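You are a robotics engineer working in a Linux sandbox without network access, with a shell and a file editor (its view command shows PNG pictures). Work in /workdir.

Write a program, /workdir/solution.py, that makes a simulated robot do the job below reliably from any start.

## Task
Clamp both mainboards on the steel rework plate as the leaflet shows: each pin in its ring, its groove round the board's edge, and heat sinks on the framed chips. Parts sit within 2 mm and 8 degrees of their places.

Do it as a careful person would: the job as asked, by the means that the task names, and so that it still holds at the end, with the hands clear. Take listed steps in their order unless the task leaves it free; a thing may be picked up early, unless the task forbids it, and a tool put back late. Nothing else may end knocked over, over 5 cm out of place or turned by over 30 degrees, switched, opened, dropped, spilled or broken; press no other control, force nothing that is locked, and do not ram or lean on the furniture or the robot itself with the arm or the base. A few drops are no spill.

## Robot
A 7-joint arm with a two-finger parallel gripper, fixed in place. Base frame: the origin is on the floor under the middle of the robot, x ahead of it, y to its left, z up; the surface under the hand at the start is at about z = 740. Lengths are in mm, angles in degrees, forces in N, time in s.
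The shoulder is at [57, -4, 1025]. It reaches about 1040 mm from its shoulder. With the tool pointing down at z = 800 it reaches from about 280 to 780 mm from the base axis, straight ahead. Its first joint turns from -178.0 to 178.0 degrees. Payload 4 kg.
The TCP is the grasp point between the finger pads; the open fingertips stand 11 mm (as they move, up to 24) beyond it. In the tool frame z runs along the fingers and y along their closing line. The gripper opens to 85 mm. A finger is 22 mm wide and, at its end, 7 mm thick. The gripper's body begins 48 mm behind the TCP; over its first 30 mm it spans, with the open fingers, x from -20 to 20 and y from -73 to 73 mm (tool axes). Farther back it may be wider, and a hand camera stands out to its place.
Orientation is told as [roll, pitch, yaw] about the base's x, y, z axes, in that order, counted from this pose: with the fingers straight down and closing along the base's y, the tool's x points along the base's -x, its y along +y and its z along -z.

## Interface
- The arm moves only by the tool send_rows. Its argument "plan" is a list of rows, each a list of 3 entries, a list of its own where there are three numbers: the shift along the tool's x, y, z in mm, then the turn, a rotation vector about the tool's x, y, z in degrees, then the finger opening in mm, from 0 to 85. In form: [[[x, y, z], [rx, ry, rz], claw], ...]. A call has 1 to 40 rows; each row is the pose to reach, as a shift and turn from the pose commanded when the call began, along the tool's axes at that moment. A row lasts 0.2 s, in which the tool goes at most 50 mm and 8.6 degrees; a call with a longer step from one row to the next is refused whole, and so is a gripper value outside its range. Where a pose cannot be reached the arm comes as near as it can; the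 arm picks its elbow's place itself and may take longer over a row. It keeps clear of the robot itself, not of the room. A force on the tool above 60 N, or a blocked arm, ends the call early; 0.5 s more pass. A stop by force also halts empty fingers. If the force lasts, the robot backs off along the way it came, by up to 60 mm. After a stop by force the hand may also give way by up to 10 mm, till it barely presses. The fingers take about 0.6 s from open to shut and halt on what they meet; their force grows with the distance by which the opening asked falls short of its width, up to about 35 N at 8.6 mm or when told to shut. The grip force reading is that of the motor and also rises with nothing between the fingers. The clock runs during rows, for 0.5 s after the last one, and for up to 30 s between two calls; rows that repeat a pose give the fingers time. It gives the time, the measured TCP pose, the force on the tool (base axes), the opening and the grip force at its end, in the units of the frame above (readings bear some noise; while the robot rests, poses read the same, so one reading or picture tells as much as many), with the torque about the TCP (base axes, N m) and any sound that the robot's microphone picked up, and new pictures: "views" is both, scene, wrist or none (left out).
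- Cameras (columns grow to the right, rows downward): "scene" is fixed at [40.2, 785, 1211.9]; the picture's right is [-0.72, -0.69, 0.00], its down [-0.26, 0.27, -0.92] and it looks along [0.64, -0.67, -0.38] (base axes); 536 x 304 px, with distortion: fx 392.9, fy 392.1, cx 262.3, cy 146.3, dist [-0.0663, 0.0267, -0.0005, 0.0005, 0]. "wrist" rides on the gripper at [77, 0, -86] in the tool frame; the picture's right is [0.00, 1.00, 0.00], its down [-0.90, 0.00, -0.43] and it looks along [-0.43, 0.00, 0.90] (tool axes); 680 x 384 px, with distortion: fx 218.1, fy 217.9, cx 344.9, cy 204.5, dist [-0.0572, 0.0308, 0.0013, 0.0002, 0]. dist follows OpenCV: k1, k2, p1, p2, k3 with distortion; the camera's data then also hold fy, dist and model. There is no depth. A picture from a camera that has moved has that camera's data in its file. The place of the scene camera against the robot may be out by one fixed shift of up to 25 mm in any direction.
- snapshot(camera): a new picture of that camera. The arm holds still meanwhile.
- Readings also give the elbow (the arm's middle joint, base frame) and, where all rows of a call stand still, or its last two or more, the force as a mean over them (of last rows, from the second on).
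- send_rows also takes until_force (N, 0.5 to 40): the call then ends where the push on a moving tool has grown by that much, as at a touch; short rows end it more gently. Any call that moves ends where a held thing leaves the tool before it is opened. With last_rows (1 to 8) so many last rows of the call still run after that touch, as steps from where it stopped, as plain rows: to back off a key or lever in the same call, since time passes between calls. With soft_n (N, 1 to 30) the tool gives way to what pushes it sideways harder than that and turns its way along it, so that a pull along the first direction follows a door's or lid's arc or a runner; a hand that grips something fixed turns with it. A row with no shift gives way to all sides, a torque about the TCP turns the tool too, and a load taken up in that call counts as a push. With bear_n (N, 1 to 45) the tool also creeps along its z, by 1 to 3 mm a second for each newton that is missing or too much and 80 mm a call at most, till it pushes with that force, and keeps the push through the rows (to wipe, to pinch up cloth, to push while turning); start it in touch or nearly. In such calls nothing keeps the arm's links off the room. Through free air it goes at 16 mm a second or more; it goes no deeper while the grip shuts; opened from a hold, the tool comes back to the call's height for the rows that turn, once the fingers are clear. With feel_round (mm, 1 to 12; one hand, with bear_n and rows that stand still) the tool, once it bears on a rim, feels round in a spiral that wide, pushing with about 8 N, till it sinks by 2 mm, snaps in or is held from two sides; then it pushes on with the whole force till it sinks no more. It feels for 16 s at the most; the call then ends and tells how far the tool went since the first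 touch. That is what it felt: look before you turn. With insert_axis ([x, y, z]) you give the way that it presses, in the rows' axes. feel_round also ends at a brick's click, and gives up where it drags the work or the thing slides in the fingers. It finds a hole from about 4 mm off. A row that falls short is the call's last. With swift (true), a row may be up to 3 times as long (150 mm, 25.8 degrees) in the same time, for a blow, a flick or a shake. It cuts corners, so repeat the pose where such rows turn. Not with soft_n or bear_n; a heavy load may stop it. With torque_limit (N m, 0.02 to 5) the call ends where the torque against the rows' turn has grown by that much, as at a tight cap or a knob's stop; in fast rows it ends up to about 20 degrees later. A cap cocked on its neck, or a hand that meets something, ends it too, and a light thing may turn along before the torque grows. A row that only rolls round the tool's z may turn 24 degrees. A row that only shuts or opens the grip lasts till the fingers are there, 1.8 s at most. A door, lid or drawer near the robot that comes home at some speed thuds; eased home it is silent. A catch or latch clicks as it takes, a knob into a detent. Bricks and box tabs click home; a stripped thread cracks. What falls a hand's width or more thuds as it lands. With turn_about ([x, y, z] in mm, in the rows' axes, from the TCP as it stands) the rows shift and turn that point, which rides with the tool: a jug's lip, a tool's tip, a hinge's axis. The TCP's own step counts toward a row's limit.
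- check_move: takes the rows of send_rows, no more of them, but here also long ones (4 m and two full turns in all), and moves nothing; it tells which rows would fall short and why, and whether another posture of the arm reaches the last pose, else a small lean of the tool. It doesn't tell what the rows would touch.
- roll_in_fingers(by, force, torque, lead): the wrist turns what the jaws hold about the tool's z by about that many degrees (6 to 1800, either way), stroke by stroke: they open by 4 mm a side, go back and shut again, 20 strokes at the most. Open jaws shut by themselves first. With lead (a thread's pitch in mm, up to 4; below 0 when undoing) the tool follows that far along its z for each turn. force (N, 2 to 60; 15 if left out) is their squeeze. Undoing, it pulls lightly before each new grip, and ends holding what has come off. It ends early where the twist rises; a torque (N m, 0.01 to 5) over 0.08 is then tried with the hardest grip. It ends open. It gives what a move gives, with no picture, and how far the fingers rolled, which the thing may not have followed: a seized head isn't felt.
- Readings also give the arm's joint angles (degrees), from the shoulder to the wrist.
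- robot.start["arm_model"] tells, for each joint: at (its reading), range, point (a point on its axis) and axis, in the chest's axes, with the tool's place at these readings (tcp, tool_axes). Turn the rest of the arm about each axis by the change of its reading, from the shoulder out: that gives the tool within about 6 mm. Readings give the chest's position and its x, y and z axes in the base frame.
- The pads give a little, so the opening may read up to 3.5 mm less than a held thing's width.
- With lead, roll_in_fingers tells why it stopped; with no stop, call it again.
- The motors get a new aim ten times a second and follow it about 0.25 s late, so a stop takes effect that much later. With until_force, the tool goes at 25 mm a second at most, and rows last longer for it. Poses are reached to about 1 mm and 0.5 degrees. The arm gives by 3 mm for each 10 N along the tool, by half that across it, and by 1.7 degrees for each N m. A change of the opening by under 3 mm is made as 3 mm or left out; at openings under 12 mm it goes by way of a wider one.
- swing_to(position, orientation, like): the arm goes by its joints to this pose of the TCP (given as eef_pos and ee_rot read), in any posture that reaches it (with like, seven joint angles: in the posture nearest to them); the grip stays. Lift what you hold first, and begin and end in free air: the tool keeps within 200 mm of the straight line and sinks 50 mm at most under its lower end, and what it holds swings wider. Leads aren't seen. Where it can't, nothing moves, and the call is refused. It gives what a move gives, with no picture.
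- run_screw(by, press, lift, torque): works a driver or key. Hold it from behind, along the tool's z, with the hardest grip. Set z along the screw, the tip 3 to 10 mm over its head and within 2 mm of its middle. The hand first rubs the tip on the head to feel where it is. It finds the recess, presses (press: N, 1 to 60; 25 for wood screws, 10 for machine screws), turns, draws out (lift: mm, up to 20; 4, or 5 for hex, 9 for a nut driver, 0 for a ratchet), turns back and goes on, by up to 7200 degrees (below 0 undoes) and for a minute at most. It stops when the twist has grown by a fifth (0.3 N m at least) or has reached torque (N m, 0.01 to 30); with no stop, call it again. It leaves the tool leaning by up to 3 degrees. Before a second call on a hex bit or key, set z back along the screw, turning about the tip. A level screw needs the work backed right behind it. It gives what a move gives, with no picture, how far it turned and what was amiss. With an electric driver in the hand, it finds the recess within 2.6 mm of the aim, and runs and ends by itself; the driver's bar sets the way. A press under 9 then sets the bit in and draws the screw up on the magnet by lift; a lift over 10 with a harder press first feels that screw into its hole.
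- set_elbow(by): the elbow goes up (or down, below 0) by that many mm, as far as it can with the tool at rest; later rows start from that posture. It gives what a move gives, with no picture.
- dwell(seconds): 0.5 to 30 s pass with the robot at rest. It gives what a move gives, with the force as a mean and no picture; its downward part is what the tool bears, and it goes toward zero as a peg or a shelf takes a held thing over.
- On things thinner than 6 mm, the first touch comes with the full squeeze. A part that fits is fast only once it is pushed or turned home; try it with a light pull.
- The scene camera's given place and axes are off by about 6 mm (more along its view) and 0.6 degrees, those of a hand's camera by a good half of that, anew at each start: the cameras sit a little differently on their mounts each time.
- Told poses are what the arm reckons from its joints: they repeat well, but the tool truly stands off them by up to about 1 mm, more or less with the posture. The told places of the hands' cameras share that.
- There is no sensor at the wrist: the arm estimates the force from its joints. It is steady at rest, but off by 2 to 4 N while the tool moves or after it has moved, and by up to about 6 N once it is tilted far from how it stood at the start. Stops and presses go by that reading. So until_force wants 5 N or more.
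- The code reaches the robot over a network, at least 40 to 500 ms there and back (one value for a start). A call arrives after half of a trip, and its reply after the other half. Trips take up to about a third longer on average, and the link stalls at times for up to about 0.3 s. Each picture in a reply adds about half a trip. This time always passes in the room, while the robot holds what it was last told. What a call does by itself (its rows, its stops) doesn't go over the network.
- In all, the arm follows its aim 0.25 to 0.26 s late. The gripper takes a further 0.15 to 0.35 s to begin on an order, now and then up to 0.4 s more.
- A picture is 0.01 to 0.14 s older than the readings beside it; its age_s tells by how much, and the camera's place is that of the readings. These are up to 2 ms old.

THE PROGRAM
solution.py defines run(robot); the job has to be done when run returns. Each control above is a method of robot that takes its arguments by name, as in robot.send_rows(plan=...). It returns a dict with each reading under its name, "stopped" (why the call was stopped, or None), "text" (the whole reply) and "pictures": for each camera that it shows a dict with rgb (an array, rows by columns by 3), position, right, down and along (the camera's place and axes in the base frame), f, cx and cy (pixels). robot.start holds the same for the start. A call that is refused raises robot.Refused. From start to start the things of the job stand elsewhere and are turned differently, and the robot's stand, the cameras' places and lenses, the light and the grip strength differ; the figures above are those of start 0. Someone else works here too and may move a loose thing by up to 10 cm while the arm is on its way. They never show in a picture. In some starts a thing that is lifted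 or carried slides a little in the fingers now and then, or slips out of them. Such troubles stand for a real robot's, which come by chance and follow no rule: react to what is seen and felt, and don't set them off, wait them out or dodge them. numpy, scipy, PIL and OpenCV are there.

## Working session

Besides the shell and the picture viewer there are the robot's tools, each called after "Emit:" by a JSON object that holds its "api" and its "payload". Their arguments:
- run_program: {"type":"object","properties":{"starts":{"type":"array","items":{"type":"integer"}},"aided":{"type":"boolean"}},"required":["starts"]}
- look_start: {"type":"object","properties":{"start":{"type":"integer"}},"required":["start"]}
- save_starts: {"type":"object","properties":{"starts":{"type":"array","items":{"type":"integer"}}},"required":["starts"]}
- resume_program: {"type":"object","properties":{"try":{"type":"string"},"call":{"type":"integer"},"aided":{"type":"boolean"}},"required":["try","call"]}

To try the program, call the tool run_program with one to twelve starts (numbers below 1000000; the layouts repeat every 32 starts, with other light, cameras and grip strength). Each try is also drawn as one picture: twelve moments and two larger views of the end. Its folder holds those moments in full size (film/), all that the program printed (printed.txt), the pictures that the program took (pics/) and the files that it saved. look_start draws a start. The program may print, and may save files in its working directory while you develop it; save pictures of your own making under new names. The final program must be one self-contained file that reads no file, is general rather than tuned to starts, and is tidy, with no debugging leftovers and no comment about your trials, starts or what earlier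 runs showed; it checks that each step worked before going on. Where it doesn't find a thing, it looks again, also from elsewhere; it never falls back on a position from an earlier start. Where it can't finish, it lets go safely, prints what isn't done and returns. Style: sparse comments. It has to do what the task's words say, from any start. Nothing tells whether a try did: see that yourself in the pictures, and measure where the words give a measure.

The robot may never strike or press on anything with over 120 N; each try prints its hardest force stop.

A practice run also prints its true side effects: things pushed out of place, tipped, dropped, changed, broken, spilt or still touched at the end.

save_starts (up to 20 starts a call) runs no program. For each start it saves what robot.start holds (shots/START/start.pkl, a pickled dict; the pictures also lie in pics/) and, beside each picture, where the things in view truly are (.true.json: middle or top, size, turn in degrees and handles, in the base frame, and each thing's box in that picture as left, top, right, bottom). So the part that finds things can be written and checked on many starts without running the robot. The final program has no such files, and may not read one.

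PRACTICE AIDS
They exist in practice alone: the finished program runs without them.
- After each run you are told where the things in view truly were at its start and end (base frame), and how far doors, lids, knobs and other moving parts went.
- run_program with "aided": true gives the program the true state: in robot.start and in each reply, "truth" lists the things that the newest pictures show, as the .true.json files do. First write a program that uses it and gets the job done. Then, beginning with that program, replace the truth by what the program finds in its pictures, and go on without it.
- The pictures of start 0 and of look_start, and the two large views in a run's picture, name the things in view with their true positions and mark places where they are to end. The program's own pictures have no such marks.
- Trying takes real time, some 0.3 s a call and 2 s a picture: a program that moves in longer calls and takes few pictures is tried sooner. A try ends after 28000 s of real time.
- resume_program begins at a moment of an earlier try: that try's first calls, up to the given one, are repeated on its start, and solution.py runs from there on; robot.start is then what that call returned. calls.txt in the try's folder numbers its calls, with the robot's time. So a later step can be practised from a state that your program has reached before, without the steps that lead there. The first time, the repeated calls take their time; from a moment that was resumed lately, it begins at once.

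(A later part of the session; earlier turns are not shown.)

Emit:
{"api": "run_program", "payload": {"starts": [161,162,163,164,165,166,167,168,169,170,171,172]}}

```text
start 161: the program ran to its end; ended at 977 s after 434 calls; force stops 0; side effects: none; picture: runs/059_start161/film.png
truly, at the start (base frame, mm): customer mainboard middle [712.0, 209.0, 756.0], turned -91.0 degrees; donor mainboard middle [713.0, 304.0, 756.0], turned -91.0 degrees; steel rework plate middle [631.0, 72.0, 753.0], turned -15.0 degrees; red clamp pin middle [798.0, 157.0, 747.0], turned -91.0 degrees; red clamp pin middle [689.0, -85.0, 754.0], turned 23.0 degrees; blue clamp pin middle [520.0, -269.0, 754.0], turned 45.0 degrees; blue clamp pin middle [647.0, -265.0, 754.0], turned -95.0 degrees; yellow clamp pin middle [760.0, -251.0, 754.0], turned 40.0 degrees; red clamp pin middle [466.0, -198.0, 747.0], turned 87.0 degrees; red clamp pin middle [711.0, -155.0, 754.0], turned -118.0 degrees; blue clamp pin middle [611.0, -115.0, 754.0], turned 69.0 degrees; blue clamp pin middle [572.0, -119.0, 754.0], turned 73.0 degrees; large heat sink middle [599.0, -72.0, 751.0], turned -45.0 degrees; small heat sink middle [561.0, 236.0, 751.0], turned -85.0 degrees; large heat sink middle [719.0, 368.0, 751.0], turned 150.0 degrees; small heat sink middle [496.0, 235.0, 751.0], turned 143.0 degrees
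truly, at the end (base frame, mm): customer mainboard middle [582.0, 85.0, 758.0], turned -15.0 degrees; donor mainboard middle [689.0, 55.0, 758.0], turned -16.0 degrees; steel rework plate middle [636.0, 70.0, 753.0], turned -16.0 degrees; red clamp pin middle [587.0, 125.0, 760.0], turned 153.0 degrees; red clamp pin middle [575.0, 45.0, 760.0], turned 23.0 degrees; blue clamp pin middle [663.0, 62.0, 760.0], turned 75.0 degrees; blue clamp pin middle [718.0, 53.0, 760.0], turned -127.0 degrees; yellow clamp pin middle [612.0, 93.0, 760.0], turned 25.0 degrees; red clamp pin middle [674.0, 18.0, 760.0], turned 113.0 degrees; red clamp pin middle [707.0, 92.0, 760.0], turned -88.0 degrees; blue clamp pin middle [605.0, 62.0, 760.0], turned 52.0 degrees; blue clamp pin middle [555.0, 95.0, 760.0], turned 74.0 degrees; large heat sink middle [580.0, 101.0, 763.0], turned -15.0 degrees; small heat sink middle [584.0, 64.0, 763.0], turned 165.0 degrees; large heat sink middle [689.0, 38.0, 763.0], turned 164.0 degrees; small heat sink middle [702.0, 73.0, 763.0], turned 165.0 degrees
Looking again: the plate is not where it was.
Both boards are clamped and all heat sinks are in place.

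start 162: the program ran to its end; ended at 713 s after 297 calls; force stops 0; side effects: none; picture: runs/059_start162/film.png
truly, at the start (base frame, mm): customer mainboard middle [715.0, 285.0, 756.0], turned -90.0 degrees; donor mainboard middle [715.0, 380.0, 756.0], turned -90.0 degrees; steel rework plate middle [625.0, 115.0, 753.0], turned -90.0 degrees; red clamp pin middle [672.0, -96.0, 754.0], turned 38.0 degrees; red clamp pin middle [746.0, -46.0, 754.0], turned 97.0 degrees; blue clamp pin middle [396.0, -84.0, 748.0], turned 11.0 degrees; blue clamp pin middle [643.0, -141.0, 754.0], turned 77.0 degrees; yellow clamp pin middle [758.0, -202.0, 754.0], turned -62.0 degrees; red clamp pin middle [511.0, -162.0, 754.0], turned 160.0 degrees; red clamp pin middle [721.0, -8.0, 754.0], turned -80.0 degrees; blue clamp pin middle [763.0, 104.0, 754.0], turned 83.0 degrees; blue clamp pin middle [576.0, -128.0, 754.0], turned 39.0 degrees; large heat sink middle [606.0, -21.0, 751.0], turned 154.0 degrees; small heat sink middle [370.0, 365.0, 745.0], turned -156.0 degrees; large heat sink middle [647.0, 411.0, 751.0], turned -47.0 degrees; small heat sink middle [521.0, 245.0, 751.0], turned 1.0 degrees
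truly, at the end (base frame, mm): customer mainboard middle [626.0, 171.0, 758.0], turned -91.0 degrees; donor mainboard middle [626.0, 60.0, 758.0], turned -90.0 degrees; steel rework plate middle [625.0, 115.0, 753.0], turned -90.0 degrees; red clamp pin middle [665.0, 53.0, 760.0], turned 83.0 degrees; red clamp pin middle [586.0, 167.0, 760.0], turned 140.0 degrees; blue clamp pin middle [626.0, 88.0, 760.0], turned 101.0 degrees; blue clamp pin middle [631.0, 32.0, 760.0], turned -149.0 degrees; yellow clamp pin middle [642.0, 143.0, 760.0], turned -17.0 degrees; red clamp pin middle [586.0, 65.0, 760.0], turned -141.0 degrees; red clamp pin middle [665.0, 178.0, 760.0], turned -77.0 degrees; blue clamp pin middle [609.0, 143.0, 760.0], turned 84.0 degrees; blue clamp pin middle [629.0, 198.0, 760.0], turned 69.0 degrees; large heat sink middle [641.0, 177.0, 763.0], turned 90.0 degrees; small heat sink middle [647.0, 52.0, 763.0], turned -91.0 degrees; large heat sink middle [610.0, 56.0, 763.0], turned -90.0 degrees; small heat sink middle [606.0, 163.0, 763.0], turned -91.0 degrees
Looking again: the fingers did not close on the part as planned.
Both boards are clamped and all heat sinks are in place.

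start 163: the program ran to its end; ended at 797 s after 366 calls; force stops 0; side effects: none; picture: runs/059_start163/film.png
truly, at the start (base frame, mm): customer mainboard middle [715.0, 235.0, 756.0], turned -90.0 degrees; donor mainboard middle [715.0, 330.0, 756.0], turned -90.0 degrees; steel rework plate middle [625.0, 65.0, 753.0], turned -90.0 degrees; red clamp pin middle [722.0, 98.0, 754.0], turned -27.0 degrees; red clamp pin middle [762.0, -22.0, 754.0], turned 153.0 degrees; blue clamp pin middle [585.0, -221.0, 754.0], turned 31.0 degrees; blue clamp pin middle [704.0, -270.0, 754.0], turned 150.0 degrees; yellow clamp pin middle [778.0, -239.0, 754.0], turned 31.0 degrees; red clamp pin middle [455.0, 123.0, 748.0], turned -22.0 degrees; red clamp pin middle [773.0, 92.0, 754.0], turned 135.0 degrees; blue clamp pin middle [748.0, 150.0, 754.0], turned 101.0 degrees; blue clamp pin middle [514.0, 7.0, 754.0], turned 178.0 degrees; large heat sink middle [718.0, 64.0, 751.0], turned 16.0 degrees; small heat sink middle [504.0, 76.0, 751.0], turned -11.0 degrees; large heat sink middle [804.0, 331.0, 745.0], turned 114.0 degrees; small heat sink middle [500.0, 285.0, 751.0], turned 28.0 degrees
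truly, at the end (base frame, mm): customer mainboard middle [625.0, 123.0, 758.0], turned -90.0 degrees; donor mainboard middle [625.0, 12.0, 758.0], turned -90.0 degrees; steel rework plate middle [625.0, 68.0, 753.0], turned -90.0 degrees; red clamp pin middle [665.0, 130.0, 760.0], turned -26.0 degrees; red clamp pin middle [665.0, 5.0, 760.0], turned 153.0 degrees; blue clamp pin middle [631.0, -16.0, 760.0], turned -117.0 degrees; blue clamp pin middle [625.0, 40.0, 760.0], turned -119.0 degrees; yellow clamp pin middle [641.0, 96.0, 760.0], turned 150.0 degrees; red clamp pin middle [585.0, 120.0, 760.0], turned -35.0 degrees; red clamp pin middle [585.0, 16.0, 760.0], turned 120.0 degrees; blue clamp pin middle [627.0, 151.0, 760.0], turned 100.0 degrees; blue clamp pin middle [609.0, 95.0, 760.0], turned 176.0 degrees; large heat sink middle [640.0, 129.0, 763.0], turned -91.0 degrees; small heat sink middle [605.0, 115.0, 763.0], turned -90.0 degrees; large heat sink middle [609.0, 8.0, 763.0], turned 90.0 degrees; small heat sink middle [646.0, 4.0, 763.0], turned 90.0 degrees
Looking again: a part slipped out of the fingers.
Looking again: a part slipped out of the fingers.
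Looking again: no red pin is where one was seen.
Both boards are clamped and all heat sinks are in place.

start 164: the program ran to its end; ended at 900 s after 402 calls; force stops 0; side effects: none; picture: runs/059_start164/film.png
truly, at the start (base frame, mm): customer mainboard middle [654.0, 225.0, 756.0], turned -89.0 degrees; donor mainboard middle [653.0, 320.0, 756.0], turned -89.0 degrees; steel rework plate middle [566.0, 54.0, 753.0], turned -89.0 degrees; red clamp pin middle [748.0, -23.0, 747.0], turned -86.0 degrees; red clamp pin middle [696.0, -145.0, 754.0], turned -100.0 degrees; blue clamp pin middle [475.0, 67.0, 754.0], turned 71.0 degrees; blue clamp pin middle [551.0, -196.0, 754.0], turned 145.0 degrees; yellow clamp pin middle [679.0, -270.0, 754.0], turned -40.0 degrees; red clamp pin middle [455.0, 5.0, 754.0], turned -31.0 degrees; red clamp pin middle [675.0, 1.0, 754.0], turned 125.0 degrees; blue clamp pin middle [711.0, 151.0, 754.0], turned -169.0 degrees; blue clamp pin middle [442.0, -174.0, 754.0], turned 136.0 degrees; large heat sink middle [685.0, 114.0, 751.0], turned -58.0 degrees; small heat sink middle [415.0, 325.0, 745.0], turned -9.0 degrees; large heat sink middle [558.0, 373.0, 751.0], turned -171.0 degrees; small heat sink middle [453.0, 300.0, 751.0], turned 48.0 degrees
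truly, at the end (base frame, mm): customer mainboard middle [564.0, 115.0, 758.0], turned -89.0 degrees; donor mainboard middle [566.0, 3.0, 758.0], turned -88.0 degrees; steel rework plate middle [565.0, 59.0, 753.0], turned -89.0 degrees; red clamp pin middle [606.0, -2.0, 760.0], turned -51.0 degrees; red clamp pin middle [527.0, 8.0, 760.0], turned -85.0 degrees; blue clamp pin middle [549.0, 87.0, 760.0], turned 57.0 degrees; blue clamp pin middle [573.0, -25.0, 760.0], turned -65.0 degrees; yellow clamp pin middle [581.0, 87.0, 760.0], turned -9.0 degrees; red clamp pin middle [525.0, 110.0, 760.0], turned 0.0 degrees; red clamp pin middle [604.0, 121.0, 760.0], turned 156.0 degrees; blue clamp pin middle [566.0, 143.0, 760.0], turned 179.0 degrees; blue clamp pin middle [566.0, 30.0, 760.0], turned -134.0 degrees; large heat sink middle [579.0, 121.0, 763.0], turned -89.0 degrees; small heat sink middle [588.0, -4.0, 763.0], turned 93.0 degrees; large heat sink middle [551.0, -1.0, 763.0], turned -88.0 degrees; small heat sink middle [545.0, 107.0, 763.0], turned 89.0 degrees
Looking again: no copper sink is where one was seen.
Both boards are clamped and all heat sinks are in place.

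start 165: the program ran to its end; ended at 1333 s after 580 calls; force stops 0; side effects: bh pin0 on the floor; bh pin5 on the floor; picture: runs/059_start165/film.png
truly, at the start (base frame, mm): customer mainboard middle [765.0, 185.0, 756.0], turned -90.0 degrees; donor mainboard middle [765.0, 280.0, 756.0], turned -90.0 degrees; steel rework plate middle [675.0, 15.0, 753.0], turned -90.0 degrees; red clamp pin middle [645.0, -185.0, 754.0], turned 38.0 degrees; red clamp pin middle [797.0, -65.0, 754.0], turned -107.0 degrees; blue clamp pin middle [599.0, 193.0, 754.0], turned -170.0 degrees; blue clamp pin middle [696.0, -289.0, 754.0], turned -65.0 degrees; yellow clamp pin middle [711.0, -239.0, 754.0], turned -178.0 degrees; red clamp pin middle [543.0, -204.0, 754.0], turned 116.0 degrees; red clamp pin middle [763.0, -149.0, 754.0], turned 176.0 degrees; blue clamp pin middle [778.0, -97.0, 754.0], turned 40.0 degrees; blue clamp pin middle [576.0, -230.0, 754.0], turned -13.0 degrees; large heat sink middle [698.0, 173.0, 751.0], turned 178.0 degrees; small heat sink middle [528.0, 75.0, 745.0], turned -82.0 degrees; large heat sink middle [661.0, 348.0, 751.0], turned 15.0 degrees; small heat sink middle [584.0, 85.0, 751.0], turned 1.0 degrees
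truly, at the end (base frame, mm): customer mainboard middle [604.0, 206.0, 758.0], turned -84.0 degrees; donor mainboard middle [619.0, 98.0, 757.0], turned -88.0 degrees; steel rework plate middle [610.0, 150.0, 753.0], turned -84.0 degrees; red clamp pin middle [643.0, 215.0, 760.0], turned -85.0 degrees; blue clamp pin middle [591.0, 176.0, 760.0], turned 106.0 degrees; blue clamp pin middle [624.0, 115.0, 760.0], turned 23.0 degrees; yellow clamp pin middle [623.0, 179.0, 760.0], turned -150.0 degrees; red clamp pin middle [565.0, 197.0, 760.0], turned -128.0 degrees; blue clamp pin middle [604.0, 234.0, 760.0], turned 31.0 degrees; blue clamp pin middle [577.0, -227.0, 754.0], turned 130.0 degrees; large heat sink middle [619.0, 214.0, 763.0], turned 96.0 degrees; small heat sink middle [595.0, 268.0, 751.0], turned 177.0 degrees; large heat sink middle [609.0, 271.0, 751.0], turned 6.0 degrees; small heat sink middle [585.0, 197.0, 763.0], turned -84.0 degrees; teal work board middle [690.0, 15.0, 747.0], turned -90.0 degrees
Looking again: the plate is not where it was.
Looking again: no copper sink is where one was seen.
Looking again: a part slipped out of the fingers.
Looking again: a part slipped out of the fingers.
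Looking again: no blue pin is where one was seen.
Looking again: the fingers did not close on the part as planned.
Looking again: the fingers did not close on the part as planned.
Looking again: the fingers did not close on the part as planned.
Looking again: the fingers did not close on the part as planned.
Looking again: the hand is caught.
Looking again: no blue pin is where one was seen.
Looking again: a part slipped out of the fingers.
Stopped: too many tries. Not done: donor board, blue pin of the donor board, blue pin of the donor board, red pin of the donor board, red pin of the donor board, large heat sink of the donor board, small heat sink of the donor board.

start 166: the program ran to its end; ended at 792 s after 339 calls; force stops 0; side effects: none; picture: runs/059_start166/film.png
truly, at the start (base frame, mm): customer mainboard middle [665.0, 285.0, 756.0], turned -90.0 degrees; donor mainboard middle [665.0, 380.0, 756.0], turned -90.0 degrees; steel rework plate middle [575.0, 115.0, 753.0], turned -90.0 degrees; red clamp pin middle [671.0, 151.0, 754.0], turned -157.0 degrees; red clamp pin middle [718.0, 153.0, 754.0], turned 13.0 degrees; blue clamp pin middle [427.0, -51.0, 748.0], turned 36.0 degrees; blue clamp pin middle [665.0, -219.0, 754.0], turned 41.0 degrees; yellow clamp pin middle [603.0, -173.0, 754.0], turned -135.0 degrees; red clamp pin middle [452.0, -238.0, 747.0], turned 2.0 degrees; red clamp pin middle [757.0, -47.0, 747.0], turned 89.0 degrees; blue clamp pin middle [694.0, -102.0, 754.0], turned 179.0 degrees; blue clamp pin middle [458.0, 139.0, 754.0], turned 158.0 degrees; large heat sink middle [605.0, 338.0, 751.0], turned -86.0 degrees; small heat sink middle [479.0, 404.0, 751.0], turned 1.0 degrees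; large heat sink middle [674.0, 448.0, 751.0], turned 34.0 degrees; small heat sink middle [521.0, 270.0, 751.0], turned 39.0 degrees
truly, at the end (base frame, mm): customer mainboard middle [575.0, 172.0, 758.0], turned -90.0 degrees; donor mainboard middle [575.0, 60.0, 758.0], turned -90.0 degrees; steel rework plate middle [575.0, 115.0, 753.0], turned -90.0 degrees; red clamp pin middle [615.0, 178.0, 760.0], turned -128.0 degrees; red clamp pin middle [536.0, 168.0, 760.0], turned 43.0 degrees; blue clamp pin middle [577.0, 199.0, 760.0], turned 51.0 degrees; blue clamp pin middle [575.0, 87.0, 760.0], turned 131.0 degrees; yellow clamp pin middle [591.0, 144.0, 760.0], turned -105.0 degrees; red clamp pin middle [535.0, 64.0, 760.0], turned 162.0 degrees; red clamp pin middle [616.0, 53.0, 760.0], turned 84.0 degrees; blue clamp pin middle [582.0, 32.0, 760.0], turned -46.0 degrees; blue clamp pin middle [560.0, 143.0, 760.0], turned 143.0 degrees; large heat sink middle [591.0, 178.0, 763.0], turned -90.0 degrees; small heat sink middle [596.0, 52.0, 763.0], turned 91.0 degrees; large heat sink middle [559.0, 56.0, 763.0], turned 89.0 degrees; small heat sink middle [555.0, 164.0, 763.0], turned -89.0 degrees
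Both boards are clamped and all heat sinks are in place.

start 167: the program ran to its end; ended at 830 s after 426 calls; force stops 0; side effects: none; picture: runs/059_start167/film.png
truly, at the start (base frame, mm): customer mainboard middle [665.0, 285.0, 756.0], turned -90.0 degrees; donor mainboard middle [665.0, 380.0, 756.0], turned -90.0 degrees; steel rework plate middle [556.0, 112.0, 753.0], turned -76.0 degrees; red clamp pin middle [731.0, -24.0, 754.0], turned 92.0 degrees; red clamp pin middle [698.0, 205.0, 754.0], turned 47.0 degrees; blue clamp pin middle [494.0, -119.0, 754.0], turned 81.0 degrees; blue clamp pin middle [585.0, -130.0, 754.0], turned -131.0 degrees; yellow clamp pin middle [716.0, -200.0, 754.0], turned 84.0 degrees; red clamp pin middle [441.0, -44.0, 754.0], turned 54.0 degrees; red clamp pin middle [682.0, 29.0, 754.0], turned -42.0 degrees; blue clamp pin middle [716.0, 172.0, 754.0], turned -63.0 degrees; blue clamp pin middle [492.0, -223.0, 754.0], turned -112.0 degrees; large heat sink middle [723.0, 99.0, 751.0], turned -84.0 degrees; small heat sink middle [362.0, 241.0, 745.0], turned -31.0 degrees; large heat sink middle [671.0, 445.0, 751.0], turned 104.0 degrees; small heat sink middle [493.0, 396.0, 751.0], turned -85.0 degrees
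truly, at the end (base frame, mm): customer mainboard middle [537.0, 169.0, 758.0], turned -73.0 degrees; donor mainboard middle [569.0, 62.0, 758.0], turned -73.0 degrees; steel rework plate middle [553.0, 115.0, 753.0], turned -73.0 degrees; red clamp pin middle [530.0, 55.0, 760.0], turned 169.0 degrees; red clamp pin middle [573.0, 186.0, 760.0], turned 50.0 degrees; blue clamp pin middle [531.0, 196.0, 760.0], turned 98.0 degrees; blue clamp pin middle [583.0, 37.0, 760.0], turned 81.0 degrees; yellow clamp pin middle [560.0, 147.0, 760.0], turned 115.0 degrees; red clamp pin middle [501.0, 154.0, 760.0], turned 113.0 degrees; red clamp pin middle [610.0, 68.0, 760.0], turned -25.0 degrees; blue clamp pin middle [530.0, 138.0, 760.0], turned -61.0 degrees; blue clamp pin middle [561.0, 89.0, 760.0], turned -6.0 degrees; large heat sink middle [555.0, 53.0, 763.0], turned -73.0 degrees; small heat sink middle [521.0, 155.0, 763.0], turned -73.0 degrees; large heat sink middle [550.0, 179.0, 763.0], turned -73.0 degrees; small heat sink middle [592.0, 60.0, 763.0], turned -73.0 degrees
Both boards are clamped and all heat sinks are in place.

start 168: the program ran to its end; ended at 824 s after 375 calls; force stops 0; side effects: none; picture: runs/059_start168/film.png
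truly, at the start (base frame, mm): customer mainboard middle [668.0, 290.0, 756.0], turned -90.0 degrees; donor mainboard middle [669.0, 385.0, 756.0], turned -90.0 degrees; steel rework plate middle [577.0, 120.0, 753.0], turned -90.0 degrees; red clamp pin middle [693.0, 91.0, 754.0], turned -29.0 degrees; red clamp pin middle [735.0, -45.0, 754.0], turned 116.0 degrees; blue clamp pin middle [524.0, -132.0, 754.0], turned -35.0 degrees; blue clamp pin middle [605.0, -152.0, 754.0], turned -176.0 degrees; yellow clamp pin middle [594.0, -215.0, 754.0], turned -25.0 degrees; red clamp pin middle [442.0, -132.0, 754.0], turned -147.0 degrees; red clamp pin middle [670.0, -77.0, 754.0], turned -60.0 degrees; blue clamp pin middle [592.0, -76.0, 754.0], turned -64.0 degrees; blue clamp pin middle [487.0, -75.0, 754.0], turned -34.0 degrees; large heat sink middle [681.0, 239.0, 751.0], turned 74.0 degrees; small heat sink middle [426.0, 239.0, 745.0], turned -121.0 degrees; large heat sink middle [563.0, 414.0, 751.0], turned -173.0 degrees; small heat sink middle [541.0, 355.0, 751.0], turned -94.0 degrees
truly, at the end (base frame, mm): customer mainboard middle [579.0, 173.0, 758.0], turned -90.0 degrees; donor mainboard middle [578.0, 61.0, 758.0], turned -90.0 degrees; steel rework plate middle [578.0, 117.0, 753.0], turned -90.0 degrees; red clamp pin middle [619.0, 179.0, 760.0], turned 1.0 degrees; red clamp pin middle [618.0, 55.0, 760.0], turned 159.0 degrees; blue clamp pin middle [584.0, 33.0, 760.0], turned -156.0 degrees; blue clamp pin middle [578.0, 89.0, 760.0], turned -87.0 degrees; yellow clamp pin middle [595.0, 145.0, 760.0], turned 5.0 degrees; red clamp pin middle [539.0, 66.0, 760.0], turned -110.0 degrees; red clamp pin middle [539.0, 170.0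, 760.0], turned -15.0 degrees; blue clamp pin middle [563.0, 146.0, 760.0], turned -49.0 degrees; blue clamp pin middle [582.0, 202.0, 760.0], turned -4.0 degrees; large heat sink middle [594.0, 179.0, 763.0], turned 90.0 degrees; small heat sink middle [559.0, 165.0, 763.0], turned -90.0 degrees; large heat sink middle [563.0, 57.0, 763.0], turned -90.0 degrees; small heat sink middle [599.0, 53.0, 763.0], turned -90.0 degrees
Looking again: no copper sink is where one was seen.
Both boards are clamped and all heat sinks are in place.

start 169: the program ran to its end; ended at 884 s after 387 calls; force stops 0; side effects: none; picture: runs/059_start169/film.png
truly, at the start (base frame, mm): customer mainboard middle [665.0, 135.0, 756.0], turned -90.0 degrees; donor mainboard middle [665.0, 230.0, 756.0], turned -90.0 degrees; steel rework plate middle [608.0, -6.0, 753.0], turned 172.0 degrees; red clamp pin middle [672.0, -138.0, 754.0], turned 83.0 degrees; red clamp pin middle [737.0, -245.0, 754.0], turned 153.0 degrees; blue clamp pin middle [461.0, -360.0, 754.0], turned 22.0 degrees; blue clamp pin middle [614.0, -315.0, 754.0], turned 44.0 degrees; yellow clamp pin middle [676.0, -262.0, 754.0], turned 60.0 degrees; red clamp pin middle [504.0, -385.0, 747.0], turned 179.0 degrees; red clamp pin middle [656.0, -226.0, 754.0], turned 44.0 degrees; blue clamp pin middle [719.0, -139.0, 754.0], turned 63.0 degrees; blue clamp pin middle [476.0, -302.0, 754.0], turned 28.0 degrees; large heat sink middle [739.0, 135.0, 751.0], turned 145.0 degrees; small heat sink middle [375.0, -61.0, 745.0], turned 135.0 degrees; large heat sink middle [600.0, 287.0, 751.0], turned 3.0 degrees; teal work board middle [590.0, -35.0, 747.0], turned -90.0 degrees
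truly, at the end (base frame, mm): customer mainboard middle [656.0, -15.0, 758.0], turned 172.0 degrees; donor mainboard middle [546.0, 0.0, 758.0], turned 172.0 degrees; steel rework plate middle [601.0, -7.0, 753.0], turned 172.0 degrees; red clamp pin middle [658.0, -55.0, 760.0], turned 90.0 degrees; red clamp pin middle [534.0, -39.0, 760.0], turned -169.0 degrees; blue clamp pin middle [573.0, -3.0, 760.0], turned 14.0 degrees; blue clamp pin middle [683.0, -20.0, 760.0], turned 39.0 degrees; yellow clamp pin middle [627.0, -27.0, 760.0], turned 66.0 degrees; red clamp pin middle [556.0, 39.0, 760.0], turned 142.0 degrees; red clamp pin middle [658.0, 26.0, 760.0], turned 65.0 degrees; blue clamp pin middle [631.0, 5.0, 760.0], turned 57.0 degrees; blue clamp pin middle [518.0, -2.0, 760.0], turned 48.0 degrees; large heat sink middle [660.0, -31.0, 763.0], turned -7.0 degrees; small heat sink middle [651.0, 6.0, 763.0], turned 173.0 degrees; large heat sink middle [544.0, 16.0, 763.0], turned -9.0 degrees; small heat sink middle [535.0, -19.0, 763.0], turned -8.0 degrees
Looking again: the fingers did not close on the part as planned.
Both boards are clamped and all heat sinks are in place.

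start 170: the program ran to its end; ended at 1131 s after 519 calls; force stops 0; side effects: none; picture: runs/059_start170/film.png
truly, at the start (base frame, mm): customer mainboard middle [669.0, 214.0, 756.0], turned -90.0 degrees; donor mainboard middle [669.0, 309.0, 756.0], turned -90.0 degrees; steel rework plate middle [557.0, -23.0, 753.0], turned -4.0 degrees; red clamp pin middle [696.0, -162.0, 754.0], turned 62.0 degrees; red clamp pin middle [708.0, -100.0, 754.0], turned -73.0 degrees; blue clamp pin middle [522.0, -205.0, 754.0], turned 18.0 degrees; blue clamp pin middle [555.0, -283.0, 754.0], turned -171.0 degrees; yellow clamp pin middle [726.0, -230.0, 754.0], turned 177.0 degrees; red clamp pin middle [491.0, -188.0, 754.0], turned -173.0 degrees; red clamp pin middle [595.0, -126.0, 754.0], turned 26.0 degrees; blue clamp pin middle [712.0, 97.0, 754.0], turned -93.0 degrees; blue clamp pin middle [430.0, -168.0, 747.0], turned 89.0 degrees; large heat sink middle [726.0, 66.0, 751.0], turned 5.0 degrees; small heat sink middle [397.0, 201.0, 745.0], turned -106.0 degrees; large heat sink middle [758.0, 284.0, 748.0], turned -166.0 degrees; small heat sink middle [522.0, 359.0, 751.0], turned 69.0 degrees
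truly, at the end (base frame, mm): customer mainboard middle [502.0, -29.0, 758.0], turned -3.0 degrees; donor mainboard middle [614.0, -35.0, 758.0], turned -3.0 degrees; steel rework plate middle [559.0, -32.0, 753.0], turned -3.0 degrees; red clamp pin middle [607.0, -75.0, 760.0], turned -151.0 degrees; red clamp pin middle [623.0, 5.0, 760.0], turned -76.0 degrees; blue clamp pin middle [529.0, -47.0, 760.0], turned 150.0 degrees; blue clamp pin middle [587.0, -34.0, 760.0], turned -69.0 degrees; yellow clamp pin middle [531.0, -15.0, 760.0], turned -176.0 degrees; red clamp pin middle [505.0, -69.0, 760.0], turned -161.0 degrees; red clamp pin middle [498.0, 11.0, 760.0], turned 38.0 degrees; blue clamp pin middle [643.0, -30.0, 760.0], turned 17.0 degrees; blue clamp pin middle [475.0, -25.0, 760.0], turned -150.0 degrees; large heat sink middle [497.0, -13.0, 763.0], turned -3.0 degrees; small heat sink middle [510.0, -49.0, 763.0], turned 177.0 degrees; large heat sink middle [617.0, -51.0, 763.0], turned 177.0 degrees; small heat sink middle [623.0, -15.0, 763.0], turned -2.0 degrees
Looking again: a part slipped out of the fingers.
Looking again: a part slipped out of the fingers.
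Looking again: the plate is not where it was.
Looking again: no yellow pin is where one was seen.
Looking again: a part slipped out of the fingers.
Both boards are clamped and all heat sinks are in place.

start 171: the program ran to its end; ended at 637 s after 299 calls; force stops 0; side effects: none; picture: runs/059_start171/film.png
truly, at the start (base frame, mm): customer mainboard middle [644.0, 193.0, 756.0], turned -89.0 degrees; donor mainboard middle [642.0, 288.0, 756.0], turned -89.0 degrees; steel rework plate middle [556.0, 21.0, 753.0], turned -89.0 degrees; red clamp pin middle [668.0, -167.0, 754.0], turned 102.0 degrees; red clamp pin middle [662.0, -49.0, 754.0], turned -90.0 degrees; blue clamp pin middle [443.0, -139.0, 754.0], turned 27.0 degrees; blue clamp pin middle [676.0, -212.0, 754.0], turned -153.0 degrees; yellow clamp pin middle [654.0, -264.0, 754.0], turned -45.0 degrees; red clamp pin middle [446.0, 30.0, 754.0], turned -61.0 degrees; red clamp pin middle [699.0, -165.0, 754.0], turned 6.0 degrees; blue clamp pin middle [551.0, -140.0, 754.0], turned 101.0 degrees; blue clamp pin middle [459.0, -248.0, 754.0], turned -179.0 degrees; large heat sink middle [656.0, 79.0, 751.0], turned -64.0 degrees; small heat sink middle [483.0, 262.0, 751.0], turned 171.0 degrees; large heat sink middle [570.0, 316.0, 751.0], turned 37.0 degrees; small heat sink middle [452.0, 156.0, 751.0], turned 22.0 degrees
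truly, at the end (base frame, mm): customer mainboard middle [555.0, 78.0, 758.0], turned -89.0 degrees; donor mainboard middle [557.0, -34.0, 758.0], turned -89.0 degrees; steel rework plate middle [556.0, 21.0, 753.0], turned -89.0 degrees; red clamp pin middle [597.0, -39.0, 760.0], turned 118.0 degrees; red clamp pin middle [596.0, 85.0, 760.0], turned -44.0 degrees; blue clamp pin middle [558.0, 105.0, 760.0], turned 58.0 degrees; blue clamp pin middle [563.0, -62.0, 760.0], turned -1.0 degrees; yellow clamp pin middle [572.0, 50.0, 760.0], turned -29.0 degrees; red clamp pin middle [516.0, 73.0, 760.0], turned -61.0 degrees; red clamp pin middle [517.0, -30.0, 760.0], turned 51.0 degrees; blue clamp pin middle [541.0, 50.0, 760.0], turned 116.0 degrees; blue clamp pin middle [557.0, -6.0, 760.0], turned -88.0 degrees; large heat sink middle [570.0, 84.0, 763.0], turned -90.0 degrees; small heat sink middle [578.0, -42.0, 763.0], turned -88.0 degrees; large heat sink middle [541.0, -38.0, 763.0], turned 90.0 degrees; small heat sink middle [535.0, 70.0, 763.0], turned -89.0 degrees
Both boards are clamped and all heat sinks are in place.

start 172: the program ran to its end; ended at 645 s after 308 calls; force stops 0; side effects: none; picture: runs/059_start172/film.png
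truly, at the start (base frame, mm): customer mainboard middle [715.0, 235.0, 756.0], turned -90.0 degrees; donor mainboard middle [715.0, 330.0, 756.0], turned -90.0 degrees; steel rework plate middle [625.0, 65.0, 753.0], turned -90.0 degrees; red clamp pin middle [709.0, -70.0, 754.0], turned -105.0 degrees; red clamp pin middle [664.0, -71.0, 754.0], turned -173.0 degrees; blue clamp pin middle [505.0, 10.0, 754.0], turned 0.0 degrees; blue clamp pin middle [595.0, -203.0, 754.0], turned -11.0 degrees; yellow clamp pin middle [691.0, -287.0, 748.0], turned -168.0 degrees; red clamp pin middle [504.0, -247.0, 754.0], turned 128.0 degrees; red clamp pin middle [740.0, -127.0, 754.0], turned -36.0 degrees; blue clamp pin middle [776.0, 134.0, 754.0], turned -54.0 degrees; blue clamp pin middle [521.0, -168.0, 754.0], turned 87.0 degrees; large heat sink middle [719.0, 165.0, 751.0], turned -155.0 degrees; small heat sink middle [476.0, 124.0, 745.0], turned -157.0 degrees; large heat sink middle [639.0, 404.0, 751.0], turned -50.0 degrees; small heat sink middle [587.0, 355.0, 751.0], turned -50.0 degrees
truly, at the end (base frame, mm): customer mainboard middle [619.0, 119.0, 758.0], turned -87.0 degrees; donor mainboard middle [624.0, 7.0, 758.0], turned -87.0 degrees; steel rework plate middle [622.0, 63.0, 753.0], turned -87.0 degrees; red clamp pin middle [580.0, 113.0, 760.0], turned -59.0 degrees; red clamp pin middle [659.0, 127.0, 760.0], turned -126.0 degrees; blue clamp pin middle [604.0, 90.0, 760.0], turned 3.0 degrees; blue clamp pin middle [623.0, 35.0, 760.0], turned 82.0 degrees; yellow clamp pin middle [637.0, 92.0, 760.0], turned -135.0 degrees; red clamp pin middle [584.0, 10.0, 760.0], turned -170.0 degrees; red clamp pin middle [665.0, 3.0, 760.0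], turned -19.0 degrees; blue clamp pin middle [620.0, 146.0, 760.0], turned -110.0 degrees; blue clamp pin middle [632.0, -21.0, 760.0], turned -120.0 degrees; large heat sink middle [633.0, 126.0, 763.0], turned 93.0 degrees; small heat sink middle [599.0, 110.0, 763.0], turned 93.0 degrees; large heat sink middle [609.0, 3.0, 763.0], turned -87.0 degrees; small heat sink middle [646.0, 1.0, 763.0], turned -87.0 degrees
Both boards are clamped and all heat sinks are in place.
```

```bash
cd /workdir; cp solution.py /tmp/final_059.py; cp -r src /tmp/src_059; python3 dev/chk.py <<E
161 582 85 758 -15 689 55 758 -16 636 70 753 -16 587 125 760 575 45 760 663 62 760 718 53 760 612 93 760 674 18 760 707 92 760 605 62 760 555 95 760 580 101 763 -15 584 64 763 165 689 38 763 164 702 73 763 165
162 626 171 758 -91 626 60 758 -90 625 115 753 -90 665 53 760 586 167 760 626 88 760 631 32 760 642 143 760 586 65 760 665 178 760 609 143 760 629 198 760 641 177 763 90 647 52 763 -91 610 56 763 -90 606 163 763 -91
163 625 123 758 -90 625 12 758 -90 625 68 753 -90 665 130 760 665 5 760 631 -16 760 625 40 760 641 96 760 585 120 760 585 16 760 627 151 760 609 95 760 640 129 763 -91 605 115 763 -90 609 8 763 90 646 4 763 90
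164 564 115 758 -89 566 3 758 -88 565 59 753 -89 606 -2 760 527 8 760 549 87 760 573 -25 760 581 87 760 525 110 760 604 121 760 566 143 760 566 30 760 579 121 763 -89 588 -4 763 93 551 -1 763 -88 545 107 763 89
166 575 172 758 -90 575 60 758 -90 575 115 753 -90 615 178 760 536 168 760 577 199 760 575 87 760 591 144 760 535 64 760 616 53 760 582 32 760 560 143 760 591 178 763 -90 596 52 763 91 559 56 763 89 555 164 763 -89
167 537 169 758 -73 569 62 758 -73 553 115 753 -73 530 55 760 573 186 760 531 196 760 583 37 760 560 147 760 501 154 760 610 68 760 530 138 760 561 89 760 555 53 763 -73 521 155 763 -73 550 179 763 -73 592 60 763 -73
168 579 173 758 -90 578 61 758 -90 578 117 753 -90 619 179 760 618 55 760 584 33 760 578 89 760 595 145 760 539 66 760 539 170 760 563 146 760 582 202 760 594 179 763 90 559 165 763 -90 563 57 763 -90 599 53 763 -90
169 656 -15 758 172 546 0 758 172 601 -7 753 172 658 -55 760 534 -39 760 573 -3 760 683 -20 760 627 -27 760 556 39 760 658 26 760 631 5 760 518 -2 760 660 -31 763 -7 651 6 763 173 544 16 763 -9 535 -19 763 -8
170 502 -29 758 -3 614 -35 758 -3 559 -32 753 -3 607 -75 760 623 5 760 529 -47 760 587 -34 760 531 -15 760 505 -69 760 498 11 760 643 -30 760 475 -25 760 497 -13 763 -3 510 -49 763 177 617 -51 763 177 623 -15 763 -2
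171 555 78 758 -89 557 -34 758 -89 556 21 753 -89 597 -39 760 596 85 760 558 105 760 563 -62 760 572 50 760 516 73 760 517 -30 760 541 50 760 557 -6 760 570 84 763 -90 578 -42 763 -88 541 -38 763 90 535 70 763 -89
172 619 119 758 -87 624 7 758 -87 622 63 753 -87 580 113 760 659 127 760 604 90 760 623 35 760 637 92 760 584 10 760 665 3 760 620 146 760 632 -21 760 633 126 763 93 599 110 763 93 609 3 763 -87 646 1 763 -87
E
ls runs/059_start165 runs/059_start165/film; ls runs/059_start165/pics | wc -l
```

```text
161 boards 0.7 pins 1.3 sinks 1.1 dz 0.6 rings 2.2 turn 1 | as rounded 1.5
162 boards 1.1 pins 1.5 sinks 1.1 dz 0.6 rings 1.7 turn 1 | as rounded 2.0
163 boards 0.5 pins 1.2 sinks 0.5 dz 0.6 rings 1.7 turn 1 | as rounded 1.7
164 boards 0.5 pins 0.9 sinks 0.7 dz 0.6 rings 1.6 turn 2 | as rounded 1.1
166 boards 0.6 pins 1.5 sinks 0.9 dz 0.6 rings 2.3 turn 1 | as rounded 1.6
167 boards 0.4 pins 1.3 sinks 1.0 dz 0.6 rings 2.0 turn 0 | as rounded 1.5
168 boards 0.3 pins 1.6 sinks 1.1 dz 0.6 rings 2.4 turn 0 | as rounded 2.6
169 boards 0.6 pins 1.3 sinks 0.8 dz 0.6 rings 2.0 turn 1 | as rounded 1.7
170 boards 0.6 pins 1.1 sinks 0.9 dz 0.6 rings 2.0 turn 1 | as rounded 1.4
171 boards 0.7 pins 1.6 sinks 1.0 dz 0.6 rings 2.5 turn 1 | as rounded 2.2
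172 boards 0.4 pins 1.1 sinks 0.9 dz 0.6 rings 1.9 turn 0 | as rounded 1.4
runs/059_start165:
calls.txt
film
film.png
pics
printed.txt
solution.py

runs/059_start165/film:
00_0s.png
01_54s.png
02_104s.png
03_155s.png
04_218s.png
05_303s.png
06_468s.png
07_643s.png
08_837s.png
09_983s.png
10_1152s.png
11_1333s.png
670
```

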